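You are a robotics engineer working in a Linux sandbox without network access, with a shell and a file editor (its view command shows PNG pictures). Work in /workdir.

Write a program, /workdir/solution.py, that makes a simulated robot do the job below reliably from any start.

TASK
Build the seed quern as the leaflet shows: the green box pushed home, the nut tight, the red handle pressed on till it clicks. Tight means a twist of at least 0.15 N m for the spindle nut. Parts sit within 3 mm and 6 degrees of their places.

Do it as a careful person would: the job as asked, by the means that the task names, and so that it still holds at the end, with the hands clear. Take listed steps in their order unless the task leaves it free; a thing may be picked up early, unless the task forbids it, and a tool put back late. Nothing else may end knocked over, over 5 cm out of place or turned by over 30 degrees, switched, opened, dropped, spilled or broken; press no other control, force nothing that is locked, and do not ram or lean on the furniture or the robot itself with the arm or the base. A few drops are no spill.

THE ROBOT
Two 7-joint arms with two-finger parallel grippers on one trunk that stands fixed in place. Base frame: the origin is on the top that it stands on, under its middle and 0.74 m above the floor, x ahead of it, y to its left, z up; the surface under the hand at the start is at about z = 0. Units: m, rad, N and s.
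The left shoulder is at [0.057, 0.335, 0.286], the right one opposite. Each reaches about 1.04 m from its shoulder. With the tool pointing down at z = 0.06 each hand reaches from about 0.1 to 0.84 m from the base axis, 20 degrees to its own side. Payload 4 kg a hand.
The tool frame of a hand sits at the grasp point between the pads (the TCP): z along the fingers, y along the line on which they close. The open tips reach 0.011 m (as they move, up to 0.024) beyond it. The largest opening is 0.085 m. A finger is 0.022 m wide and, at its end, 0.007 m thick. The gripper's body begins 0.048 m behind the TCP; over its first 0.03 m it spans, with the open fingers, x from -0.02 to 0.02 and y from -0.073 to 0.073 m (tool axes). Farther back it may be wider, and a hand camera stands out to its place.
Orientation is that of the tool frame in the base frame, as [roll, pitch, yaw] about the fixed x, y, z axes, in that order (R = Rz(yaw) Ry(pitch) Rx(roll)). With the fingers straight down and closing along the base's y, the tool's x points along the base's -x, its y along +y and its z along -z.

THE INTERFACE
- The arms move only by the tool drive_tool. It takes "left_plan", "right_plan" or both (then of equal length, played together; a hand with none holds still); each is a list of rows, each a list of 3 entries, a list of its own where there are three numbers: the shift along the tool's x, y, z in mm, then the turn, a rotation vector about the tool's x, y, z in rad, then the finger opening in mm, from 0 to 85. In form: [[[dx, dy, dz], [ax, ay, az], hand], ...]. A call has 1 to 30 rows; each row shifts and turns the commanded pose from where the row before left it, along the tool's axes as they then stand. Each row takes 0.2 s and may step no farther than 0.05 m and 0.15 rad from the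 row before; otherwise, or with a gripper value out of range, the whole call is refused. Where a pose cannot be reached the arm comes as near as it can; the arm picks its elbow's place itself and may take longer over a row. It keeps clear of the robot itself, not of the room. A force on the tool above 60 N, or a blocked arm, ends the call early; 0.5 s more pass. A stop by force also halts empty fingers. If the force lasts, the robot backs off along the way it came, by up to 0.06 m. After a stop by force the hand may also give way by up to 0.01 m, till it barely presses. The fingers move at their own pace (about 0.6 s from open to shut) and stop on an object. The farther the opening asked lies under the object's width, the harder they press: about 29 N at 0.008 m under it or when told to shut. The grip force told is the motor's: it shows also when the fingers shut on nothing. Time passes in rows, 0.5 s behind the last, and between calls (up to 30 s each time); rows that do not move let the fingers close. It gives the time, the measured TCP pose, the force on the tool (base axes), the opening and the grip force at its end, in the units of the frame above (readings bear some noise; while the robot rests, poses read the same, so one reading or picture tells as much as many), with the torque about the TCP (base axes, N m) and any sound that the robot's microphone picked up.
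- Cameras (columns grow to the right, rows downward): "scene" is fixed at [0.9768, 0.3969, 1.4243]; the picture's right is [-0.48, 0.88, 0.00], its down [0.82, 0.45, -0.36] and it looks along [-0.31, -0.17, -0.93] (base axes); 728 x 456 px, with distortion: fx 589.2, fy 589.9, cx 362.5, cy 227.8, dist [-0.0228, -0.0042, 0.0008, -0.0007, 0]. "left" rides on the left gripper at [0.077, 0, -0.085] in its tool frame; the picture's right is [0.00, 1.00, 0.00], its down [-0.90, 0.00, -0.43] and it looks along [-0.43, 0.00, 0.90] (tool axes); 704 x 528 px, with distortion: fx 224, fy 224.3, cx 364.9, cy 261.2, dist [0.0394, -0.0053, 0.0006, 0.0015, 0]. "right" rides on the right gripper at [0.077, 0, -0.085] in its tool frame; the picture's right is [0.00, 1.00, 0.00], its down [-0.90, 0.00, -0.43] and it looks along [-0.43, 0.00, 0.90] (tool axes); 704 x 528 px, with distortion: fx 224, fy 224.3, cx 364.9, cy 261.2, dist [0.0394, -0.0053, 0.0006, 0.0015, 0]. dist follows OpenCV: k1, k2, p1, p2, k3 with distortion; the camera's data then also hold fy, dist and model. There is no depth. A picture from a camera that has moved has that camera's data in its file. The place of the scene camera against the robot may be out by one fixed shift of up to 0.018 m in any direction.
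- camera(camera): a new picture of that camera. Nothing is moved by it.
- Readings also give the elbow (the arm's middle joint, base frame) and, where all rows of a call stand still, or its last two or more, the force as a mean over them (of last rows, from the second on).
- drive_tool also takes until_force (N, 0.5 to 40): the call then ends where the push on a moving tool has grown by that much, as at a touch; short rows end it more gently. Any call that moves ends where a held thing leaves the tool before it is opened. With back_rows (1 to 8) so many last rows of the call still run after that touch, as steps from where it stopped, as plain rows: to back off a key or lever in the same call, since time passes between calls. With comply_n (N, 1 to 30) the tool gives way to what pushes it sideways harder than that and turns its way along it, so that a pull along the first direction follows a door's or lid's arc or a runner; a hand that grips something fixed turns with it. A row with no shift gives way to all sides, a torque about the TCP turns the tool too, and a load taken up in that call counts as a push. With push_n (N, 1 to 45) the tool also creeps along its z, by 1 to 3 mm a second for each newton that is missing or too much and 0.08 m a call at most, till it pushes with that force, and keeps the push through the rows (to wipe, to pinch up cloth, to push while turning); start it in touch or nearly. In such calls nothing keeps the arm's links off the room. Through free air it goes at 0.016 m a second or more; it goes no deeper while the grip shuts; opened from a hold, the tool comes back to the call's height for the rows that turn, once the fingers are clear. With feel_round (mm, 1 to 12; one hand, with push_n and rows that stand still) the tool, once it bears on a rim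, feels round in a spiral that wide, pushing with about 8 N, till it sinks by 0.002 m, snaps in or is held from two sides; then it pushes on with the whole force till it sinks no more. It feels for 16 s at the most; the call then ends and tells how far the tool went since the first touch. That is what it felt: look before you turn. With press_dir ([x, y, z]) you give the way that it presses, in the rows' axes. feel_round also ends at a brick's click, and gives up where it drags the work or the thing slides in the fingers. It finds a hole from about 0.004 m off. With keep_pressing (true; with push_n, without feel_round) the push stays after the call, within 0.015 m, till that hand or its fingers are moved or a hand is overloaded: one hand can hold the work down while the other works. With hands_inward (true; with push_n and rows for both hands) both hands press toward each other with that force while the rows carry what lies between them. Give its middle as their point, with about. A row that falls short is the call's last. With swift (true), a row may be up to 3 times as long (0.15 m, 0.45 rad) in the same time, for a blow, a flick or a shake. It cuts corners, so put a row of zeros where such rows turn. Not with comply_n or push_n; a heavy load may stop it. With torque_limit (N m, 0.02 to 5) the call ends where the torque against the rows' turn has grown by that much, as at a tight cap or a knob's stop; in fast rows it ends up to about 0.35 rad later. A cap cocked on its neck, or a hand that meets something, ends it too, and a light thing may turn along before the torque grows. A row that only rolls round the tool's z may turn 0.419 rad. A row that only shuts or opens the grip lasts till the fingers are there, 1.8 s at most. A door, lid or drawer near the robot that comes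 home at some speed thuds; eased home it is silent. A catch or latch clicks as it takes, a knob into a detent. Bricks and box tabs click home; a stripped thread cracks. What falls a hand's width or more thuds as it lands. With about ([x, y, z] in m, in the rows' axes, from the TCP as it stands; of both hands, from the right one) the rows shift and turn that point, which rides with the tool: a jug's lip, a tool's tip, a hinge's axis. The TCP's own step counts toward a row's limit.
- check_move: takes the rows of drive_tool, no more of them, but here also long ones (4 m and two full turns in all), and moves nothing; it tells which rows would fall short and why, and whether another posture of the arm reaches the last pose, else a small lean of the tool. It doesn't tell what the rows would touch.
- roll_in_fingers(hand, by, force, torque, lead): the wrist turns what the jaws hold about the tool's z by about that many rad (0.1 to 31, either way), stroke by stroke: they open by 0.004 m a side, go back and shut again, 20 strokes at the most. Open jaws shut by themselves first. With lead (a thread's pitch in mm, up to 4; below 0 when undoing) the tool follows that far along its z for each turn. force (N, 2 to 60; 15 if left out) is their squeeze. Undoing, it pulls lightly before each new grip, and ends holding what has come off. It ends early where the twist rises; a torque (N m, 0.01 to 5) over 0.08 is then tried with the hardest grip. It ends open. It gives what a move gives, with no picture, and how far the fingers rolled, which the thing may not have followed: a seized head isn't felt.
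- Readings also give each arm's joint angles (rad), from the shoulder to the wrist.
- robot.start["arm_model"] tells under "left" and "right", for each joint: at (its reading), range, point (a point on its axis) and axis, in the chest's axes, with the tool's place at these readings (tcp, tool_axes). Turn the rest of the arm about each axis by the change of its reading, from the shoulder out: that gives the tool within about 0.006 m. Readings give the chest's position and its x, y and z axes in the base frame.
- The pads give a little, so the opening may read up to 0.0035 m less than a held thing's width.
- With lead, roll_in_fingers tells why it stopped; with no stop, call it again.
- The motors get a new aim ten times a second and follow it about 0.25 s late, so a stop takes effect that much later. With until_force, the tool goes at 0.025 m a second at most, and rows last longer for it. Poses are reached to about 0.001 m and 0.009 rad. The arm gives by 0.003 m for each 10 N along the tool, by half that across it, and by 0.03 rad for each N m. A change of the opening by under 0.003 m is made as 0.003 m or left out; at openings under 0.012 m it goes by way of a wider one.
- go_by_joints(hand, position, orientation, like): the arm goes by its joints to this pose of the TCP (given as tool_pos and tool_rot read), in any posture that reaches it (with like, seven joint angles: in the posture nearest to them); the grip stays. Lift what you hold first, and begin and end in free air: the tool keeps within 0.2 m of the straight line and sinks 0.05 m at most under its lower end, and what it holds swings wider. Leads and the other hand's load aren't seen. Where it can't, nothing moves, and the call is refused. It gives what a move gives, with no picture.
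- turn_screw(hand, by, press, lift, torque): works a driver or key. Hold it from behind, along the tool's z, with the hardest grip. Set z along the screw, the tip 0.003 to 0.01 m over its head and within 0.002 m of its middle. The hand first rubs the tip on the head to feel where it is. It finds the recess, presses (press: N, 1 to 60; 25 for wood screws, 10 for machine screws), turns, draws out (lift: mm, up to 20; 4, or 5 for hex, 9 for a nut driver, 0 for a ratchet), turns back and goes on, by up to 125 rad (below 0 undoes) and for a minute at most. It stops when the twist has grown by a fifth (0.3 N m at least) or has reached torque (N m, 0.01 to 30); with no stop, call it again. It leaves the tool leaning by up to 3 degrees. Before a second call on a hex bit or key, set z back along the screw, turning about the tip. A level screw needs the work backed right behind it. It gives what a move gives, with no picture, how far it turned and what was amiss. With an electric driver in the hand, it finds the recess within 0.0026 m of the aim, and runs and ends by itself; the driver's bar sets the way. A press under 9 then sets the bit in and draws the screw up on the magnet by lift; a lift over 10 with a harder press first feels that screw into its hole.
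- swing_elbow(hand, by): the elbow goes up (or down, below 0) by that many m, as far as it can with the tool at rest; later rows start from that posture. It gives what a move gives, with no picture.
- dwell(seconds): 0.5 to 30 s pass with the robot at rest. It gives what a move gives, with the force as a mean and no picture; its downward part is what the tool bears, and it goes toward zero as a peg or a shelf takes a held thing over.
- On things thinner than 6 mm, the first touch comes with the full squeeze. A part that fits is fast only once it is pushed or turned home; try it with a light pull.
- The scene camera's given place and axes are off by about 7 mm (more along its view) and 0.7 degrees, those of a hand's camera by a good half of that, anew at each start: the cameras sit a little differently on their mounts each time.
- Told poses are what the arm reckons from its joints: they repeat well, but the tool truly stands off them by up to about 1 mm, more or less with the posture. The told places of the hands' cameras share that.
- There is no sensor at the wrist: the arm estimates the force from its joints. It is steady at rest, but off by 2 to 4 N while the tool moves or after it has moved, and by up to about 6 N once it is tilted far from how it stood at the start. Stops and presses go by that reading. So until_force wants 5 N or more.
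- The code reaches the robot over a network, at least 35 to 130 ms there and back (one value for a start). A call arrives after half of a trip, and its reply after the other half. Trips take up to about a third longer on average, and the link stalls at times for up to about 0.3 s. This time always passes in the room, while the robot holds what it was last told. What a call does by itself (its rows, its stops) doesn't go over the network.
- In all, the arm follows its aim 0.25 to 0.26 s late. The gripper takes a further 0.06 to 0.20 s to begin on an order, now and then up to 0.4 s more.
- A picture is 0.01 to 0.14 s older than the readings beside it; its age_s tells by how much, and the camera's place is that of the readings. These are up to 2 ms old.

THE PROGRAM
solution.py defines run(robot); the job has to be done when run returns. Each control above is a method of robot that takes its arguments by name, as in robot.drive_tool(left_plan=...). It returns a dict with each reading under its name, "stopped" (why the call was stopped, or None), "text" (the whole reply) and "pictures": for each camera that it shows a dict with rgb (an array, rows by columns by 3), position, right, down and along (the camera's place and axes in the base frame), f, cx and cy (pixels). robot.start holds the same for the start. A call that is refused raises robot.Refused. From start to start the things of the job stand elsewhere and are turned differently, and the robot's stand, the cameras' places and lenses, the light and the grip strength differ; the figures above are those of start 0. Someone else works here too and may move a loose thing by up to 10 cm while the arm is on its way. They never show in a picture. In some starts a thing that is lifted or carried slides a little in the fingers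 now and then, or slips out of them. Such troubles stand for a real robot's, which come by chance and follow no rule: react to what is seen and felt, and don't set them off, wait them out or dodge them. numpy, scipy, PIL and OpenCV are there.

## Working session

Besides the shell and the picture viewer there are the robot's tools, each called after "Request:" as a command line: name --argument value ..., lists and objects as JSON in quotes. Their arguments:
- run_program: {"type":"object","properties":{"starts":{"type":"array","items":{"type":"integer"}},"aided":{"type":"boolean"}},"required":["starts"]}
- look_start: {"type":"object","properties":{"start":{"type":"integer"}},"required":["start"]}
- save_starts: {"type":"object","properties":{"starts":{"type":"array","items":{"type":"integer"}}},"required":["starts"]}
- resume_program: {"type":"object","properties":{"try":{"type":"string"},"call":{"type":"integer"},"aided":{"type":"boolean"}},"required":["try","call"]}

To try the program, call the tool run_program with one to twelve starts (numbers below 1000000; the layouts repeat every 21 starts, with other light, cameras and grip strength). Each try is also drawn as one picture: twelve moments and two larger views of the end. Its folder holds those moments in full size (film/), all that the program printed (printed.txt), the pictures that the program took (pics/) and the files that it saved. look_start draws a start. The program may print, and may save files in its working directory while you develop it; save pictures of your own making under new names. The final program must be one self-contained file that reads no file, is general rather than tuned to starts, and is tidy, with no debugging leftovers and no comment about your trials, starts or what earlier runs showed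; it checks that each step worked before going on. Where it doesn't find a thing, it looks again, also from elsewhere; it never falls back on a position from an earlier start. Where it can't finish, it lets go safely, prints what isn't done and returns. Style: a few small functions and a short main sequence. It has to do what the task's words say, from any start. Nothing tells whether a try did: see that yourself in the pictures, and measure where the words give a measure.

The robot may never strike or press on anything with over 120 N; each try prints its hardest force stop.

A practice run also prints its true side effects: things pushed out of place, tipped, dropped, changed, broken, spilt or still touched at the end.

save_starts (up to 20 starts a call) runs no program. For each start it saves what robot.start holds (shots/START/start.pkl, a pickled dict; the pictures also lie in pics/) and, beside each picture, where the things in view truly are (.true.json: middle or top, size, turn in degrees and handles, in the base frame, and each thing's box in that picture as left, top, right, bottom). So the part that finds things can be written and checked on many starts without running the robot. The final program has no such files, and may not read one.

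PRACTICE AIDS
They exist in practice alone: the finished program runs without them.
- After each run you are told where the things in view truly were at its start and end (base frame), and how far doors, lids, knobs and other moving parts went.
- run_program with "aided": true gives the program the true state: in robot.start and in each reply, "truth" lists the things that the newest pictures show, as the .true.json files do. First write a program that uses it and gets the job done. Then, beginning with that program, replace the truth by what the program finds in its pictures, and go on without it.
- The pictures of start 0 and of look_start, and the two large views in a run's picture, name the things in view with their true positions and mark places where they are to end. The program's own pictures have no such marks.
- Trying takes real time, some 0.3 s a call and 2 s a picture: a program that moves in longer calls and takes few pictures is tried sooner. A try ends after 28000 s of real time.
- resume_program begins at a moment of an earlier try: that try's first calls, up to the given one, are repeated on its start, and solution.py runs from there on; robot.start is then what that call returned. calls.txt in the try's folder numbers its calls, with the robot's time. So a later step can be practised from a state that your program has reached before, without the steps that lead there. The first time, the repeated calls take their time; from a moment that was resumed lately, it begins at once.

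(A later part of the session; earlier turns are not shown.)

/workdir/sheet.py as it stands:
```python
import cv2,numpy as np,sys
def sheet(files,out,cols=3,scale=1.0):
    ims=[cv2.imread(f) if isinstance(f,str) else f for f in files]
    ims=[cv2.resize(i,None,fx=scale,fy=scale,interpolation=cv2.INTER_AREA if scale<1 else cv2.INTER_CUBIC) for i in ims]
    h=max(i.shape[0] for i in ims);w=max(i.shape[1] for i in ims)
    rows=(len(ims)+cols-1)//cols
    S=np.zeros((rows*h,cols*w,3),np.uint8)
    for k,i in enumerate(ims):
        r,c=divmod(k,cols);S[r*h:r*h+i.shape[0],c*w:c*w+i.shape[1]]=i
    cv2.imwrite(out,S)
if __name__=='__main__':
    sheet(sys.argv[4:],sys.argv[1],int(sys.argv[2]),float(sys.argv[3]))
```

Request:
run_program --starts '[21,22,23]' --aided true

```text
start 21: the program ran to its end; ended at 52 s after 35 calls; force stops 0; side effects: none; picture: runs/007_start21/film.png
truly, at the start (base frame, m): quern base middle [0.483, 0.117, 0.026], turned 89.0 degrees; pillar middle [0.579, -0.281, 0.045], turned -55.0 degrees; pillar middle [0.495, -0.262, 0.045], turned 1.0 degrees; pillar middle [0.679, -0.066, 0.045], turned -71.0 degrees; pillar middle [0.644, -0.28, 0.045], turned 98.0 degrees; meal scoop box middle [0.47, 0.266, 0.026], turned 89.0 degrees; quern deck middle [0.482, -0.125, 0.047], turned 156.0 degrees; bed stone middle [0.376, 0.472, 0.036], turned -136.0 degrees; runner stone middle [0.562, 0.447, 0.027], turned 105.0 degrees; hopper middle [0.634, 0.275, 0.031], turned -32.0 degrees; spindle nut middle [0.649, 0.016, 0.016], turned 32.0 degrees; turning handle middle [0.37, 0.142, 0.018], turned 63.0 degrees; seed quern parts board middle [0.517, 0.114, 0.011], turned 89.0 degrees; seed quern leaflet middle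 [0.188, 0.022, 0.133], turned 93.0 degrees
truly, at the end (base frame, m): quern base middle [0.483, 0.117, 0.026], turned 89.0 degrees; pillar middle [0.579, -0.281, 0.045], turned -55.0 degrees; pillar middle [0.495, -0.262, 0.045], turned 1.0 degrees; pillar middle [0.679, -0.066, 0.045], turned -71.0 degrees; pillar middle [0.644, -0.28, 0.045], turned 98.0 degrees; meal scoop box middle [0.47, 0.266, 0.026], turned 89.0 degrees; quern deck middle [0.482, -0.125, 0.047], turned 156.0 degrees; bed stone middle [0.376, 0.472, 0.036], turned -136.0 degrees; runner stone middle [0.562, 0.447, 0.027], turned 105.0 degrees; hopper middle [0.634, 0.275, 0.031], turned -32.0 degrees; spindle nut middle [0.649, 0.016, 0.016], turned 32.0 degrees; turning handle middle [0.37, 0.142, 0.018], turned 63.0 degrees; sponge middle [0.365, 0.755, 0.156]; seed quern parts board middle [0.517, 0.114, 0.011], turned 89.0 degrees

start 22: the program ran to its end; ended at 53 s after 35 calls; force stops 0; side effects: none; picture: runs/007_start22/film.png
truly, at the start (base frame, m): quern base middle [0.497, -0.009, 0.026], turned 91.0 degrees; pillar middle [0.624, -0.044, 0.045], turned -145.0 degrees; pillar middle [0.681, -0.383, 0.045], turned -10.0 degrees; pillar middle [0.627, -0.087, 0.045], turned 80.0 degrees; pillar middle [0.601, -0.326, 0.045], turned -142.0 degrees; meal scoop box middle [0.457, 0.15, 0.026], turned 91.0 degrees; quern deck middle [0.45, -0.295, 0.047], turned 90.0 degrees; bed stone middle [0.393, 0.299, 0.036], turned 3.0 degrees; runner stone middle [0.57, 0.369, 0.027], turned -41.0 degrees; hopper middle [0.636, 0.196, 0.031], turned -140.0 degrees; spindle nut middle [0.678, -0.058, 0.016], turned -134.0 degrees; turning handle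 middle [0.623, 0.122, 0.018], turned -80.0 degrees; seed quern leaflet middle [0.203, 0.042, 0.133], turned 93.0 degrees; seed quern parts board middle [0.517, -0.008, 0.011], turned 91.0 degrees
truly, at the end (base frame, m): quern base middle [0.497, -0.009, 0.026], turned 91.0 degrees; pillar middle [0.624, -0.044, 0.045], turned -145.0 degrees; pillar middle [0.681, -0.383, 0.045], turned -10.0 degrees; pillar middle [0.627, -0.087, 0.045], turned 80.0 degrees; pillar middle [0.601, -0.326, 0.045], turned -142.0 degrees; meal scoop box middle [0.457, 0.15, 0.026], turned 91.0 degrees; quern deck middle [0.45, -0.295, 0.047], turned 90.0 degrees; bed stone middle [0.393, 0.299, 0.036], turned 3.0 degrees; runner stone middle [0.57, 0.369, 0.027], turned -41.0 degrees; hopper middle [0.636, 0.196, 0.031], turned -140.0 degrees; spindle nut middle [0.678, -0.058, 0.016], turned -134.0 degrees; turning handle middle [0.623, 0.122, 0.018], turned -80.0 degrees; sponge middle [0.365, 0.655, 0.156]; coffee bean beaker middle [0.51, 0.75, 0.18], turned -90.0 degrees

start 23: the program ran to its end; ended at 51 s after 35 calls; force stops 0; side effects: none; picture: runs/007_start23/film.png
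truly, at the start (base frame, m): quern base middle [0.49, 0.014, 0.026], turned 90.0 degrees; pillar middle [0.475, -0.348, 0.045], turned 20.0 degrees; pillar middle [0.378, -0.092, 0.045], turned -127.0 degrees; pillar middle [0.614, -0.398, 0.045], turned 3.0 degrees; pillar middle [0.536, -0.36, 0.045], turned -177.0 degrees; meal scoop box middle [0.435, 0.199, 0.026], turned -133.0 degrees; quern deck middle [0.457, -0.221, 0.047], turned 90.0 degrees; bed stone middle [0.417, 0.359, 0.036], turned 165.0 degrees; runner stone middle [0.563, 0.389, 0.027], turned 93.0 degrees; hopper middle [0.614, 0.18, 0.031], turned 90.0 degrees; spindle nut middle [0.685, -0.141, 0.014], turned -180.0 degrees; turning handle middle [0.381, -0.042, 0.018], turned 96.0 degrees; seed quern parts board middle [0.51, 0.014, 0.011], turned 90.0 degrees; seed quern leaflet middle [0.194, 0.028, 0.133], turned 93.0 degrees
truly, at the end (base frame, m): quern base middle [0.49, 0.014, 0.026], turned 90.0 degrees; pillar middle [0.475, -0.348, 0.045], turned 20.0 degrees; pillar middle [0.378, -0.092, 0.045], turned -127.0 degrees; pillar middle [0.614, -0.398, 0.045], turned 3.0 degrees; pillar middle [0.536, -0.36, 0.045], turned -177.0 degrees; meal scoop box middle [0.435, 0.199, 0.026], turned -133.0 degrees; quern deck middle [0.457, -0.221, 0.047], turned 90.0 degrees; bed stone middle [0.417, 0.359, 0.036], turned 165.0 degrees; runner stone middle [0.563, 0.389, 0.027], turned 93.0 degrees; hopper middle [0.614, 0.18, 0.031], turned 90.0 degrees; spindle nut middle [0.685, -0.141, 0.014], turned -180.0 degrees; turning handle middle [0.381, -0.042, 0.018], turned 96.0 degrees; sponge middle [0.365, 0.655, 0.156]; coffee bean beaker middle [0.51, 0.75, 0.18], turned -90.0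 degrees
```

```bash
cd /workdir; d=$(ls -d runs/* | tail -1); cat runs/*start2[123]/printed.txt | head -50; python3 sheet.py v/a.png 4 0.7 $(ls $d/pics/*.png | tail -n +4 | sed -n '1,4p;8,11p')
```

```text
(no output)
```

View /workdir/v/a.png

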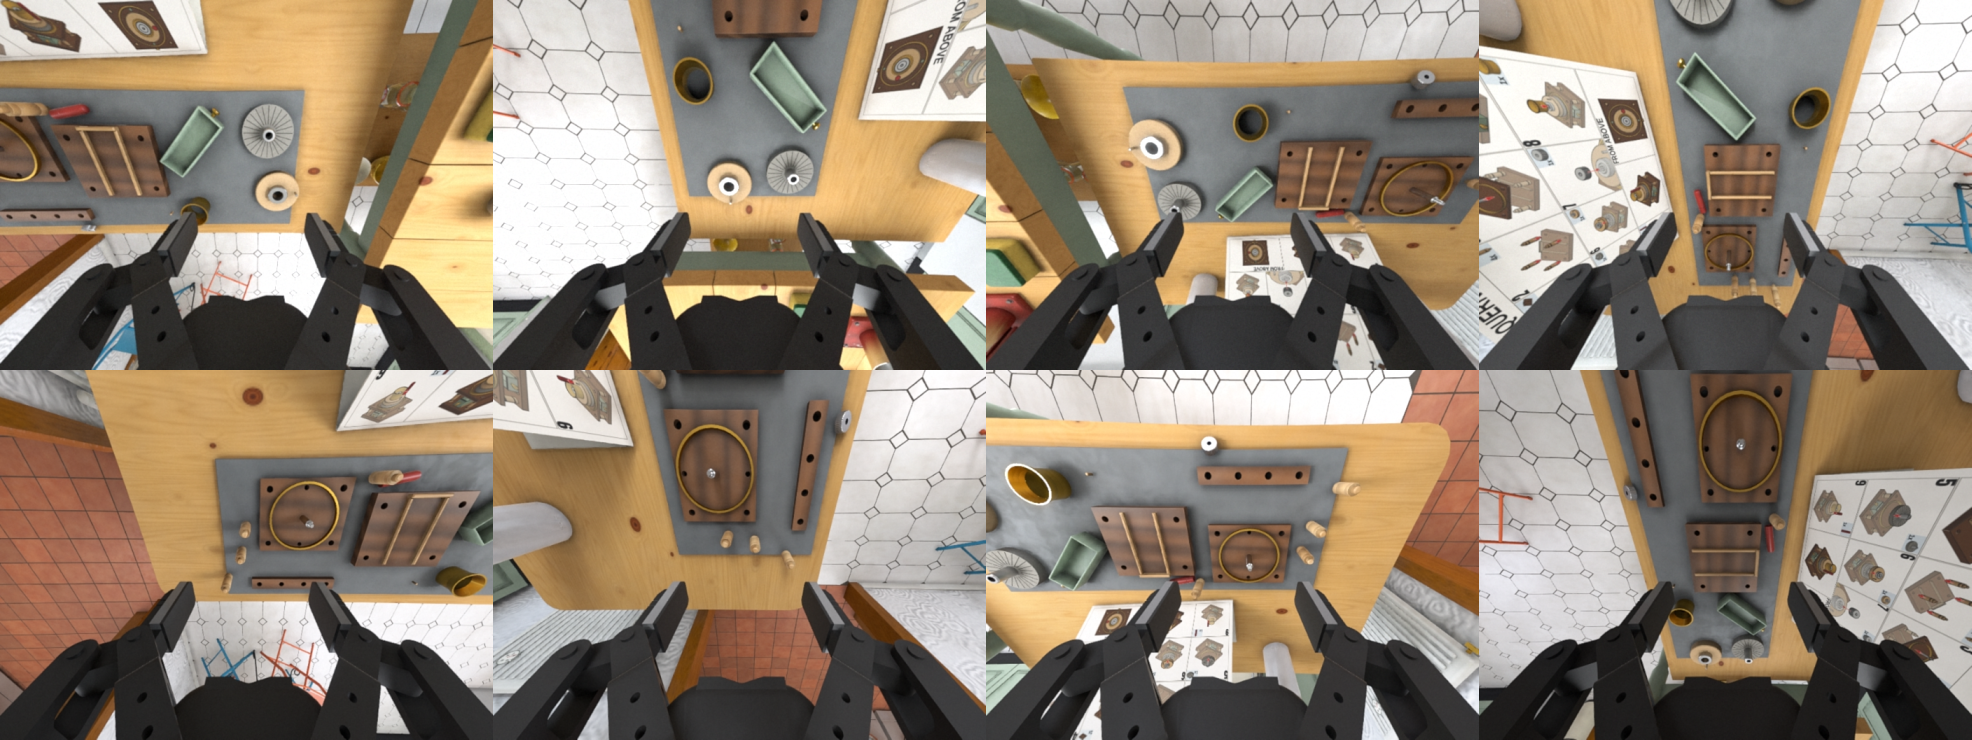

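Request:
run_program --starts '[24,25,26,27,28,29,30,31,32]' --aided true

```text
start 24: the program ran to its end; ended at 51 s after 35 calls; force stops 0; side effects: none; picture: runs/008_start24/film.png
truly, at the start (base frame, m): quern base middle [0.467, -0.028, 0.026], turned -178.0 degrees; pillar middle [0.69, -0.317, 0.036], turned 66.0 degrees; pillar middle [0.586, -0.402, 0.045], turned -45.0 degrees; pillar middle [0.707, -0.379, 0.012], turned -66.0 degrees; pillar middle [0.481, -0.416, 0.045], turned -36.0 degrees; meal scoop box middle [0.45, 0.106, 0.026], turned 90.0 degrees; quern deck middle [0.49, -0.243, 0.047], turned 94.0 degrees; bed stone middle [0.432, 0.273, 0.036], turned -91.0 degrees; runner stone middle [0.586, 0.273, 0.027], turned -86.0 degrees; hopper middle [0.688, 0.113, 0.029], turned 18.0 degrees; spindle nut middle [0.655, -0.087, 0.016], turned 100.0 degrees; turning handle middle [0.576, 0.131, 0.018], turned 130.0 degrees; seed quern parts board middle [0.508, -0.053, 0.011], turned 90.0 degrees; seed quern leaflet middle [0.187, -0.031, 0.133], turned 93.0 degrees
truly, at the end (base frame, m): quern base middle [0.467, -0.028, 0.026], turned -178.0 degrees; pillar middle [0.69, -0.317, 0.036], turned 66.0 degrees; pillar middle [0.586, -0.402, 0.045], turned -45.0 degrees; pillar middle [0.707, -0.379, 0.012], turned -66.0 degrees; pillar middle [0.481, -0.416, 0.045], turned -36.0 degrees; meal scoop box middle [0.45, 0.106, 0.026], turned 90.0 degrees; quern deck middle [0.49, -0.243, 0.047], turned 94.0 degrees; bed stone middle [0.432, 0.273, 0.036], turned -91.0 degrees; runner stone middle [0.586, 0.273, 0.027], turned -86.0 degrees; hopper middle [0.688, 0.113, 0.029], turned 18.0 degrees; spindle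 nut middle [0.655, -0.087, 0.016], turned 100.0 degrees; turning handle middle [0.576, 0.131, 0.018], turned 130.0 degrees; sponge middle [0.365, 0.605, 0.156]; coffee bean beaker middle [0.51, 0.7, 0.18], turned -90.0 degrees

start 25: the program ran to its end; ended at 50 s after 35 calls; force stops 0; side effects: none; picture: runs/008_start25/film.png
truly, at the start (base frame, m): quern base middle [0.489, -0.061, 0.026], turned 90.0 degrees; pillar middle [0.689, -0.231, 0.036], turned 99.0 degrees; pillar middle [0.689, -0.067, 0.036], turned 143.0 degrees; pillar middle [0.673, -0.185, 0.045], turned -168.0 degrees; pillar middle [0.578, -0.413, 0.045], turned -4.0 degrees; meal scoop box middle [0.451, 0.098, 0.026], turned 90.0 degrees; quern deck middle [0.455, -0.296, 0.047], turned 90.0 degrees; bed stone middle [0.428, 0.315, 0.036], turned -99.0 degrees; runner stone middle [0.589, 0.267, 0.027], turned -71.0 degrees; hopper middle [0.593, 0.138, 0.031], turned 104.0 degrees; spindle nut middle [0.595, -0.22, 0.016], turned -168.0 degrees; turning handle middle [0.623, -0.053, 0.018], turned -104.0 degrees; seed quern leaflet middle [0.195, 0.021, 0.133], turned 93.0 degrees; seed quern parts board middle [0.509, -0.061, 0.011], turned 90.0 degrees
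truly, at the end (base frame, m): quern base middle [0.489, -0.061, 0.026], turned 90.0 degrees; pillar middle [0.689, -0.231, 0.036], turned 99.0 degrees; pillar middle [0.689, -0.067, 0.036], turned 143.0 degrees; pillar middle [0.673, -0.185, 0.045], turned -168.0 degrees; pillar middle [0.578, -0.413, 0.045], turned -4.0 degrees; meal scoop box middle [0.451, 0.098, 0.026], turned 90.0 degrees; quern deck middle [0.455, -0.296, 0.047], turned 90.0 degrees; bed stone middle [0.428, 0.315, 0.036], turned -99.0 degrees; runner stone middle [0.589, 0.267, 0.027], turned -71.0 degrees; hopper middle [0.593, 0.138, 0.031], turned 104.0 degrees; spindle nut middle [0.595, -0.22, 0.016], turned -168.0 degrees; turning handle middle [0.623, -0.053, 0.018], turned -104.0 degrees; sponge middle [0.365, 0.605, 0.156]; coffee bean beaker middle [0.51, 0.7, 0.18], turned -90.0 degrees; seed quern parts board middle [0.509, -0.061, 0.011], turned 90.0 degrees

start 26: the program ran to its end; ended at 50 s after 35 calls; force stops 0; side effects: none; picture: runs/008_start26/film.png
truly, at the start (base frame, m): quern base middle [0.487, 0.014, 0.026], turned -5.0 degrees; pillar middle [0.683, -0.217, 0.036], turned -27.0 degrees; pillar middle [0.649, -0.076, 0.045], turned -178.0 degrees; pillar middle [0.571, -0.195, 0.023], turned -95.0 degrees; pillar middle [0.664, -0.018, 0.045], turned -72.0 degrees; meal scoop box middle [0.421, 0.179, 0.026], turned -88.0 degrees; quern deck middle [0.449, -0.253, 0.047], turned -173.0 degrees; bed stone middle [0.379, 0.356, 0.036], turned 102.0 degrees; runner stone middle [0.57, 0.408, 0.027], turned -160.0 degrees; hopper middle [0.61, 0.272, 0.031], turned -25.0 degrees; spindle nut middle [0.682, 0.043, 0.014],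 turned 81.0 degrees; turning handle middle [0.634, 0.192, 0.018], turned 178.0 degrees; seed quern parts board middle [0.508, 0.034, 0.011], turned 89.0 degrees; seed quern leaflet middle [0.19, 0.036, 0.133], turned 87.0 degrees
truly, at the end (base frame, m): quern base middle [0.487, 0.014, 0.026], turned -5.0 degrees; pillar middle [0.683, -0.217, 0.036], turned -27.0 degrees; pillar middle [0.649, -0.076, 0.045], turned -178.0 degrees; pillar middle [0.571, -0.195, 0.023], turned -95.0 degrees; pillar middle [0.664, -0.018, 0.045], turned -72.0 degrees; meal scoop box middle [0.421, 0.179, 0.026], turned -88.0 degrees; quern deck middle [0.449, -0.253, 0.047], turned -173.0 degrees; bed stone middle [0.379, 0.356, 0.036], turned 102.0 degrees; runner stone middle [0.57, 0.408, 0.027], turned -160.0 degrees; hopper middle [0.61, 0.272, 0.031], turned -25.0 degrees; spindle nut middle [0.682, 0.043, 0.014], turned 81.0 degrees; turning handle middle [0.634, 0.192, 0.018], turned 178.0 degrees; sponge middle [0.365, 0.705, 0.156]; coffee bean beaker middle [0.51, 0.8, 0.18], turned -90.0 degrees

start 27: the program ran to its end; ended at 39 s after 35 calls; force stops 0; side effects: none; picture: runs/008_start27/film.png
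truly, at the start (base frame, m): quern base middle [0.5, -0.062, 0.026], turned 89.0 degrees; pillar middle [0.66, -0.02, 0.045], turned -132.0 degrees; pillar middle [0.609, -0.249, 0.045], turned -78.0 degrees; pillar middle [0.537, -0.387, 0.045], turned -160.0 degrees; pillar middle [0.552, -0.333, 0.045], turned -90.0 degrees; meal scoop box middle [0.466, 0.099, 0.026], turned 89.0 degrees; quern deck middle [0.411, -0.37, 0.047], turned -180.0 degrees; bed stone middle [0.429, 0.237, 0.036], turned -125.0 degrees; runner stone middle [0.583, 0.25, 0.027], turned 91.0 degrees; hopper middle [0.628, 0.101, 0.031], turned 89.0 degrees; spindle nut middle [0.457, -0.202, 0.016], turned -167.0 degrees; turning handle middle [0.69, -0.063, 0.018], turned 60.0 degrees; seed quern parts board middle [0.52, -0.062, 0.011], turned 89.0 degrees; seed quern leaflet middle [0.189, -0.032, 0.133], turned 87.0 degrees
truly, at the end (base frame, m): quern base middle [0.5, -0.062, 0.026], turned 89.0 degrees; pillar middle [0.66, -0.02, 0.045], turned -132.0 degrees; pillar middle [0.609, -0.249, 0.045], turned -78.0 degrees; pillar middle [0.537, -0.387, 0.045], turned -160.0 degrees; pillar middle [0.552, -0.333, 0.045], turned -90.0 degrees; meal scoop box middle [0.466, 0.099, 0.026], turned 89.0 degrees; quern deck middle [0.411, -0.37, 0.047], turned -180.0 degrees; bed stone middle [0.429, 0.237, 0.036], turned -125.0 degrees; runner stone middle [0.583, 0.25, 0.027], turned 91.0 degrees; hopper middle [0.628, 0.101, 0.031], turned 89.0 degrees; spindle nut middle [0.457, -0.202, 0.016], turned -167.0 degrees; turning handle middle [0.69, -0.063, 0.018], turned 60.0 degrees; sponge middle [0.365, 0.605, 0.156]; seed quern parts board middle [0.52, -0.062, 0.011], turned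 89.0 degrees
1, 0.6921]
right_tool_pos: [0.4894, -0.3133, 0.2876]
right_tool_rot: [3.138, 0.002, 2.178]
right_ft_force: [1.8, -0.2, 0.3]
right_moment: [0.08, 0.31, 0.14]
right_finger_gap: 0.0851
right_grasp_force: 0.2
right_joint angles: [0.778, 1.134, 2.105, 1.58, -1.075, 2.044, -3.063]
right_elbow: [0.344, -0.071, 0.4578]
right hand out of reach, approached as far as the arm can: row 1 (row 1: joint 6, 7 at its end (1 is at the shoulder); short by 0.013 m and 0.14 rad)
right joints allow a turn about the tool's z of: [0.0, -6.283]
chest position: [-0.0002, -0.0, 0.2858]
chest axes: [[1.0, 0.0, 0.0], [0.0, 1.0, 0.0], [0.0, 0.0, 1.0]]
calib right FAIL t: 35.9
left_tool_pos: [0.4505, 0.3999, 0.3]
left_tool_rot: [-3.14, 0.0, -2.375]
left_ft_force: [2.1, 1.5, -1.9]
left_moment: [-0.22, 0.41, -0.14]
left_finger_gap: 0.0851
left_grasp_force: 0.1
left_joint angles: [-0.583, 0.267, -0.522, 1.609, 0.134, 1.3, 2.417]
left_elbow: [0.147, 0.3951, 0.6921]
right_tool_pos: [0.4885, -0.3126, 0.2864]
right_tool_rot: [3.131, 0.005, 2.172]
right_ft_force: [1.3, -1.1, 0.3]
right_moment: [0.15, 0.12, 0.11]
right_finger_gap: 0.0851
right_grasp_force: 0.0
right_joint angles: [0.785, 1.136, 2.108, 1.593, -1.079, 2.039, -3.065]
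right_elbow: [0.3422, -0.0691, 0.4579]
right hand out of reach, approached as far as the arm can: row 1 (row 1: joint 6, 7 at its end (1 is at the shoulder); short by 0.023 m and 0.122 rad)
right joints allow a turn about the tool's z of: [0.0, -6.283]
chest position: [-0.0002, -0.0, 0.2858]
chest axes: [[1.0, 0.0, 0.0], [0.0, 1.0, 0.0], [0.0, 0.0, 1.0]]
calib right FAIL t: 36.8
left_tool_pos: [0.4505, 0.3999, 0.3]
left_tool_rot: [-3.14, 0.0, -2.375]
left_ft_force: [2.2, 1.4, -1.8]
left_moment: [-0.2, 0.42, -0.14]
left_finger_gap: 0.0851
left_grasp_force: 0.2
left_joint angles: [-0.583, 0.267, -0.522, 1.609, 0.134, 1.3, 2.417]
left_elbow: [0.147, 0.3951, 0.6921]
right_tool_pos: [0.4885, -0.305, 0.278]
right_tool_rot: [3.131, 0.005, 2.172]
right_ft_force: [0.7, -1.6, -0.4]
right_moment: [0.11, 0.01, 0.17]
right_finger_gap: 0.0851
right_grasp_force: 0.2
right_joint angles: [0.796, 1.166, 2.122, 1.611, -1.098, 2.051, -3.065]
right_elbow: [0.343, -0.0629, 0.446]
right hand out of reach, approached as far as the arm can: row 1 (row 1: joint 6, 7 at its end (1 is at the shoulder); short by 0.024 m and 0.0 rad)
right joints allow a turn about the tool's z of: [0.0, -6.283]
chest position: [-0.0002, -0.0, 0.2858]
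chest axes: [[1.0, 0.0, 0.0], [0.0, 1.0, 0.0], [0.0, 0.0, 1.0]]

start 28: the program ran to its end; ended at 51 s after 35 calls; force stops 0; side effects: none; picture: runs/008_start28/film.png
truly, at the start (base frame, m): quern base middle [0.452, -0.007, 0.026], turned 89.0 degrees; pillar middle [0.325, 0.033, 0.045], turned -94.0 degrees; pillar middle [0.614, 0.031, 0.045], turned 77.0 degrees; pillar middle [0.588, -0.475, 0.011], turned 170.0 degrees; pillar middle [0.636, -0.407, 0.045], turned -91.0 degrees; meal scoop box middle [0.417, 0.154, 0.026], turned 89.0 degrees; quern deck middle [0.435, -0.277, 0.047], turned 133.0 degrees; bed stone middle [0.357, 0.359, 0.036], turned 24.0 degrees; runner stone middle [0.512, 0.324, 0.027], turned 103.0 degrees; hopper middle [0.61, 0.148, 0.031], turned -156.0 degrees; spindle nut middle [0.31, -0.025, 0.016], turned -81.0 degrees; turning handle middle [0.627, -0.025, 0.018], turned -152.0 degrees; seed quern parts board middle [0.472, -0.007, 0.011], turned 89.0 degrees; seed quern leaflet middle [0.164, 0.045, 0.133], turned 91.0 degrees
truly, at the end (base frame, m): quern base middle [0.452, -0.007, 0.026], turned 89.0 degrees; pillar middle [0.325, 0.033, 0.045], turned -94.0 degrees; pillar middle [0.614, 0.031, 0.045], turned 77.0 degrees; pillar middle [0.588, -0.475, 0.011], turned 170.0 degrees; pillar middle [0.636, -0.407, 0.045], turned -91.0 degrees; meal scoop box middle [0.417, 0.154, 0.026], turned 89.0 degrees; quern deck middle [0.435, -0.277, 0.047], turned 133.0 degrees; bed stone middle [0.357, 0.359, 0.036], turned 24.0 degrees; runner stone middle [0.512, 0.324, 0.027], turned 103.0 degrees; hopper middle [0.61, 0.148, 0.031], turned -156.0 degrees; spindle nut middle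 [0.31, -0.025, 0.016], turned -81.0 degrees; turning handle middle [0.627, -0.025, 0.018], turned -152.0 degrees; sponge middle [0.315, 0.655, 0.156]; coffee bean beaker middle [0.46, 0.75, 0.18], turned -90.0 degrees

start 29: the program ran to its end; ended at 51 s after 35 calls; force stops 0; side effects: none; picture: runs/008_start29/film.png
truly, at the start (base frame, m): quern base middle [0.455, 0.056, 0.026], turned 89.0 degrees; pillar middle [0.611, -0.063, 0.045], turned 19.0 degrees; pillar middle [0.334, -0.021, 0.045], turned -177.0 degrees; pillar middle [0.524, -0.28, 0.045], turned -155.0 degrees; pillar middle [0.637, -0.251, 0.045], turned -129.0 degrees; meal scoop box middle [0.421, 0.216, 0.026], turned 89.0 degrees; quern deck middle [0.373, -0.169, 0.047], turned 90.0 degrees; bed stone middle [0.378, 0.364, 0.036], turned 99.0 degrees; runner stone middle [0.54, 0.334, 0.027], turned 89.0 degrees; hopper middle [0.583, 0.218, 0.031], turned 89.0 degrees; spindle nut middle [0.632, -0.356, 0.016], turned 30.0 degrees; turning handle middle [0.326, 0.275, 0.018], turned 152.0 degrees; seed quern parts board middle [0.475, 0.055, 0.011], turned 89.0 degrees; seed quern leaflet middle [0.171, -0.018, 0.133], turned 89.0 degrees
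truly, at the end (base frame, m): quern base middle [0.455, 0.056, 0.026], turned 89.0 degrees; pillar middle [0.611, -0.063, 0.045], turned 19.0 degrees; pillar middle [0.334, -0.021, 0.045], turned -177.0 degrees; pillar middle [0.524, -0.28, 0.045], turned -155.0 degrees; pillar middle [0.637, -0.251, 0.045], turned -129.0 degrees; meal scoop box middle [0.421, 0.216, 0.026], turned 89.0 degrees; quern deck middle [0.373, -0.169, 0.047], turned 90.0 degrees; bed stone middle [0.378, 0.364, 0.036], turned 99.0 degrees; runner stone middle [0.54, 0.334, 0.027], turned 89.0 degrees; hopper middle [0.583, 0.218, 0.031], turned 89.0 degrees; spindle nut middle [0.632, -0.356, 0.016], turned 30.0 degrees; turning handle middle [0.326, 0.275, 0.018], turned 152.0 degrees; sponge middle [0.315, 0.705, 0.156]; coffee bean beaker middle [0.46, 0.8, 0.18], turned -90.0 degrees

start 30: the program ran to its end; ended at 50 s after 35 calls; force stops 0; side effects: none; picture: runs/008_start30/film.png
truly, at the start (base frame, m): quern base middle [0.465, 0.034, 0.026], turned 23.0 degrees; pillar middle [0.639, -0.359, 0.045], turned 143.0 degrees; pillar middle [0.69, -0.116, 0.036], turned -13.0 degrees; pillar middle [0.569, -0.365, 0.045], turned 159.0 degrees; pillar middle [0.587, -0.228, 0.045], turned -178.0 degrees; meal scoop box middle [0.453, 0.205, 0.026], turned 90.0 degrees; quern deck middle [0.455, -0.19, 0.047], turned 90.0 degrees; bed stone middle [0.391, 0.332, 0.036], turned -94.0 degrees; runner stone middle [0.591, 0.383, 0.027], turned 95.0 degrees; hopper middle [0.615, 0.21, 0.031], turned 90.0 degrees; spindle nut middle [0.684, -0.01, 0.014], turned 163.0 degrees; turning handle middle [0.628, 0.012, 0.018], turned 41.0 degrees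; seed quern leaflet middle [0.189, 0.01, 0.133], turned 83.0 degrees; seed quern parts board middle [0.51, 0.045, 0.011], turned 90.0 degrees
truly, at the end (base frame, m): quern base middle [0.465, 0.034, 0.026], turned 23.0 degrees; pillar middle [0.639, -0.359, 0.045], turned 143.0 degrees; pillar middle [0.69, -0.116, 0.036], turned -13.0 degrees; pillar middle [0.569, -0.365, 0.045], turned 159.0 degrees; pillar middle [0.587, -0.228, 0.045], turned -178.0 degrees; meal scoop box middle [0.453, 0.205, 0.026], turned 90.0 degrees; quern deck middle [0.455, -0.19, 0.047], turned 90.0 degrees; bed stone middle [0.391, 0.332, 0.036], turned -94.0 degrees; runner stone middle [0.591, 0.383, 0.027], turned 95.0 degrees; hopper middle [0.615, 0.21, 0.031], turned 90.0 degrees; spindle nut middle [0.684, -0.01, 0.014], turned 163.0 degrees; turning handle middle [0.628, 0.012, 0.018], turned 41.0 degrees; sponge middle [0.365, 0.705, 0.156]

start 31: the program ran to its end; ended at 51 s after 35 calls; force stops 0; side effects: none; picture: runs/008_start31/film.png
truly, at the start (base frame, m): quern base middle [0.492, -0.019, 0.026], turned 89.0 degrees; pillar middle [0.526, -0.374, 0.045], turned -13.0 degrees; pillar middle [0.686, -0.293, 0.036], turned -83.0 degrees; pillar middle [0.456, -0.374, 0.045], turned -4.0 degrees; pillar middle [0.635, -0.415, 0.045], turned 56.0 degrees; meal scoop box middle [0.456, 0.142, 0.026], turned 89.0 degrees; quern deck middle [0.486, -0.259, 0.047], turned -1.0 degrees; bed stone middle [0.419, 0.262, 0.036], turned 89.0 degrees; runner stone middle [0.568, 0.332, 0.027], turned 19.0 degrees; hopper middle [0.68, 0.195, 0.031], turned 140.0 degrees; spindle nut middle [0.678, 0.031, 0.016], turned -74.0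 degrees; turning handle middle [0.676, 0.107, 0.018], turned -59.0 degrees; seed quern parts board middle [0.512, -0.019, 0.011], turned 89.0 degrees; seed quern leaflet middle [0.209, -0.017, 0.133], turned 93.0 degrees
truly, at the end (base frame, m): quern base middle [0.492, -0.019, 0.026], turned 89.0 degrees; pillar middle [0.526, -0.374, 0.045], turned -13.0 degrees; pillar middle [0.686, -0.293, 0.036], turned -83.0 degrees; pillar middle [0.456, -0.374, 0.045], turned -4.0 degrees; pillar middle [0.635, -0.415, 0.045], turned 56.0 degrees; meal scoop box middle [0.456, 0.142, 0.026], turned 89.0 degrees; quern deck middle [0.486, -0.259, 0.047], turned -1.0 degrees; bed stone middle [0.419, 0.262, 0.036], turned 89.0 degrees; runner stone middle [0.568, 0.332, 0.027], turned 19.0 degrees; hopper middle [0.68, 0.195, 0.031], turned 140.0 degrees; spindle nut middle [0.678, 0.031, 0.016], turned -74.0 degrees; turning handle middle [0.676, 0.107, 0.018], turned -59.0 degrees; sponge middle [0.365, 0.655, 0.156]
calib right FAIL t: 39.9
left_tool_pos: [0.4494, 0.4001, 0.2998]
left_tool_rot: [-3.141, 0.0, -2.322]
left_ft_force: [1.4, -0.2, -0.2]
left_moment: [0.06, 0.13, -0.01]
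left_finger_gap: 0.0852
left_grasp_force: 0.0
left_joint angles: [-0.62, 0.274, -0.571, 1.611, 0.152, 1.302, 2.347]
left_elbow: [0.146, 0.399, 0.692]
right_tool_pos: [0.4712, -0.0357, 0.2065]
right_tool_rot: [-3.133, 0.002, -1.161]
right_ft_force: [1.0, -0.4, -1.1]
right_moment: [0.09, 0.09, 0.13]
right_finger_gap: 0.0852
right_grasp_force: 0.1
right_joint angles: [3.06, -1.045, 1.588, 1.485, 1.054, 1.592, -2.567]
right_elbow: [0.421, -0.3481, 0.502]
right hand out of reach, approached as far as the arm can: row 4 (row 4: joint 1 at its end (1 is at the shoulder); short by 0.036 m and 0.14 rad)
right joints allow a turn about the tool's z of: [0.524, -5.585]
chest position: [0.0, 0.0, 0.2858]
chest axes: [[1.0, 0.0, 0.0], [0.0, 1.0, 0.0], [0.0, 0.0, 1.0]]

start 32: the program ran to its end; ended at 51 s after 35 calls; force stops 0; side effects: none; picture: runs/008_start32/film.png
truly, at the start (base frame, m): quern base middle [0.49, 0.032, 0.026], turned 89.0 degrees; pillar middle [0.681, -0.329, 0.036], turned -141.0 degrees; pillar middle [0.668, -0.004, 0.045], turned 73.0 degrees; pillar middle [0.591, -0.243, 0.045], turned -108.0 degrees; pillar middle [0.604, -0.175, 0.045], turned -146.0 degrees; meal scoop box middle [0.473, 0.192, 0.026], turned 102.0 degrees; quern deck middle [0.451, -0.202, 0.047], turned 89.0 degrees; bed stone middle [0.4, 0.361, 0.036], turned 142.0 degrees; runner stone middle [0.586, 0.372, 0.027], turned 27.0 degrees; hopper middle [0.674, 0.179, 0.031], turned 81.0 degrees; spindle nut middle [0.662, -0.232, 0.016], turned 105.0 degrees; turning handle middle [0.677, 0.101, 0.018], turned 67.0 degrees; seed quern parts board middle [0.51, 0.032, 0.011], turned 89.0 degrees; seed quern leaflet middle [0.182, -0.014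, 0.133], turned 93.0 degrees
truly, at the end (base frame, m): quern base middle [0.49, 0.032, 0.026], turned 89.0 degrees; pillar middle [0.681, -0.329, 0.036], turned -141.0 degrees; pillar middle [0.668, -0.004, 0.045], turned 73.0 degrees; pillar middle [0.591, -0.243, 0.045], turned -108.0 degrees; pillar middle [0.604, -0.175, 0.045], turned -146.0 degrees; meal scoop box middle [0.473, 0.192, 0.026], turned 102.0 degrees; quern deck middle [0.451, -0.202, 0.047], turned 89.0 degrees; bed stone middle [0.4, 0.361, 0.036], turned 142.0 degrees; runner stone middle [0.586, 0.372, 0.027], turned 27.0 degrees; hopper middle [0.674, 0.179, 0.031], turned 81.0 degrees; spindle nut middle [0.662, -0.232, 0.016], turned 105.0 degrees; turning handle middle [0.677, 0.101, 0.018], turned 67.0 degrees; sponge middle [0.365, 0.705, 0.156]; coffee bean beaker middle [0.51, 0.8, 0.18], turned -90.0 degrees
```

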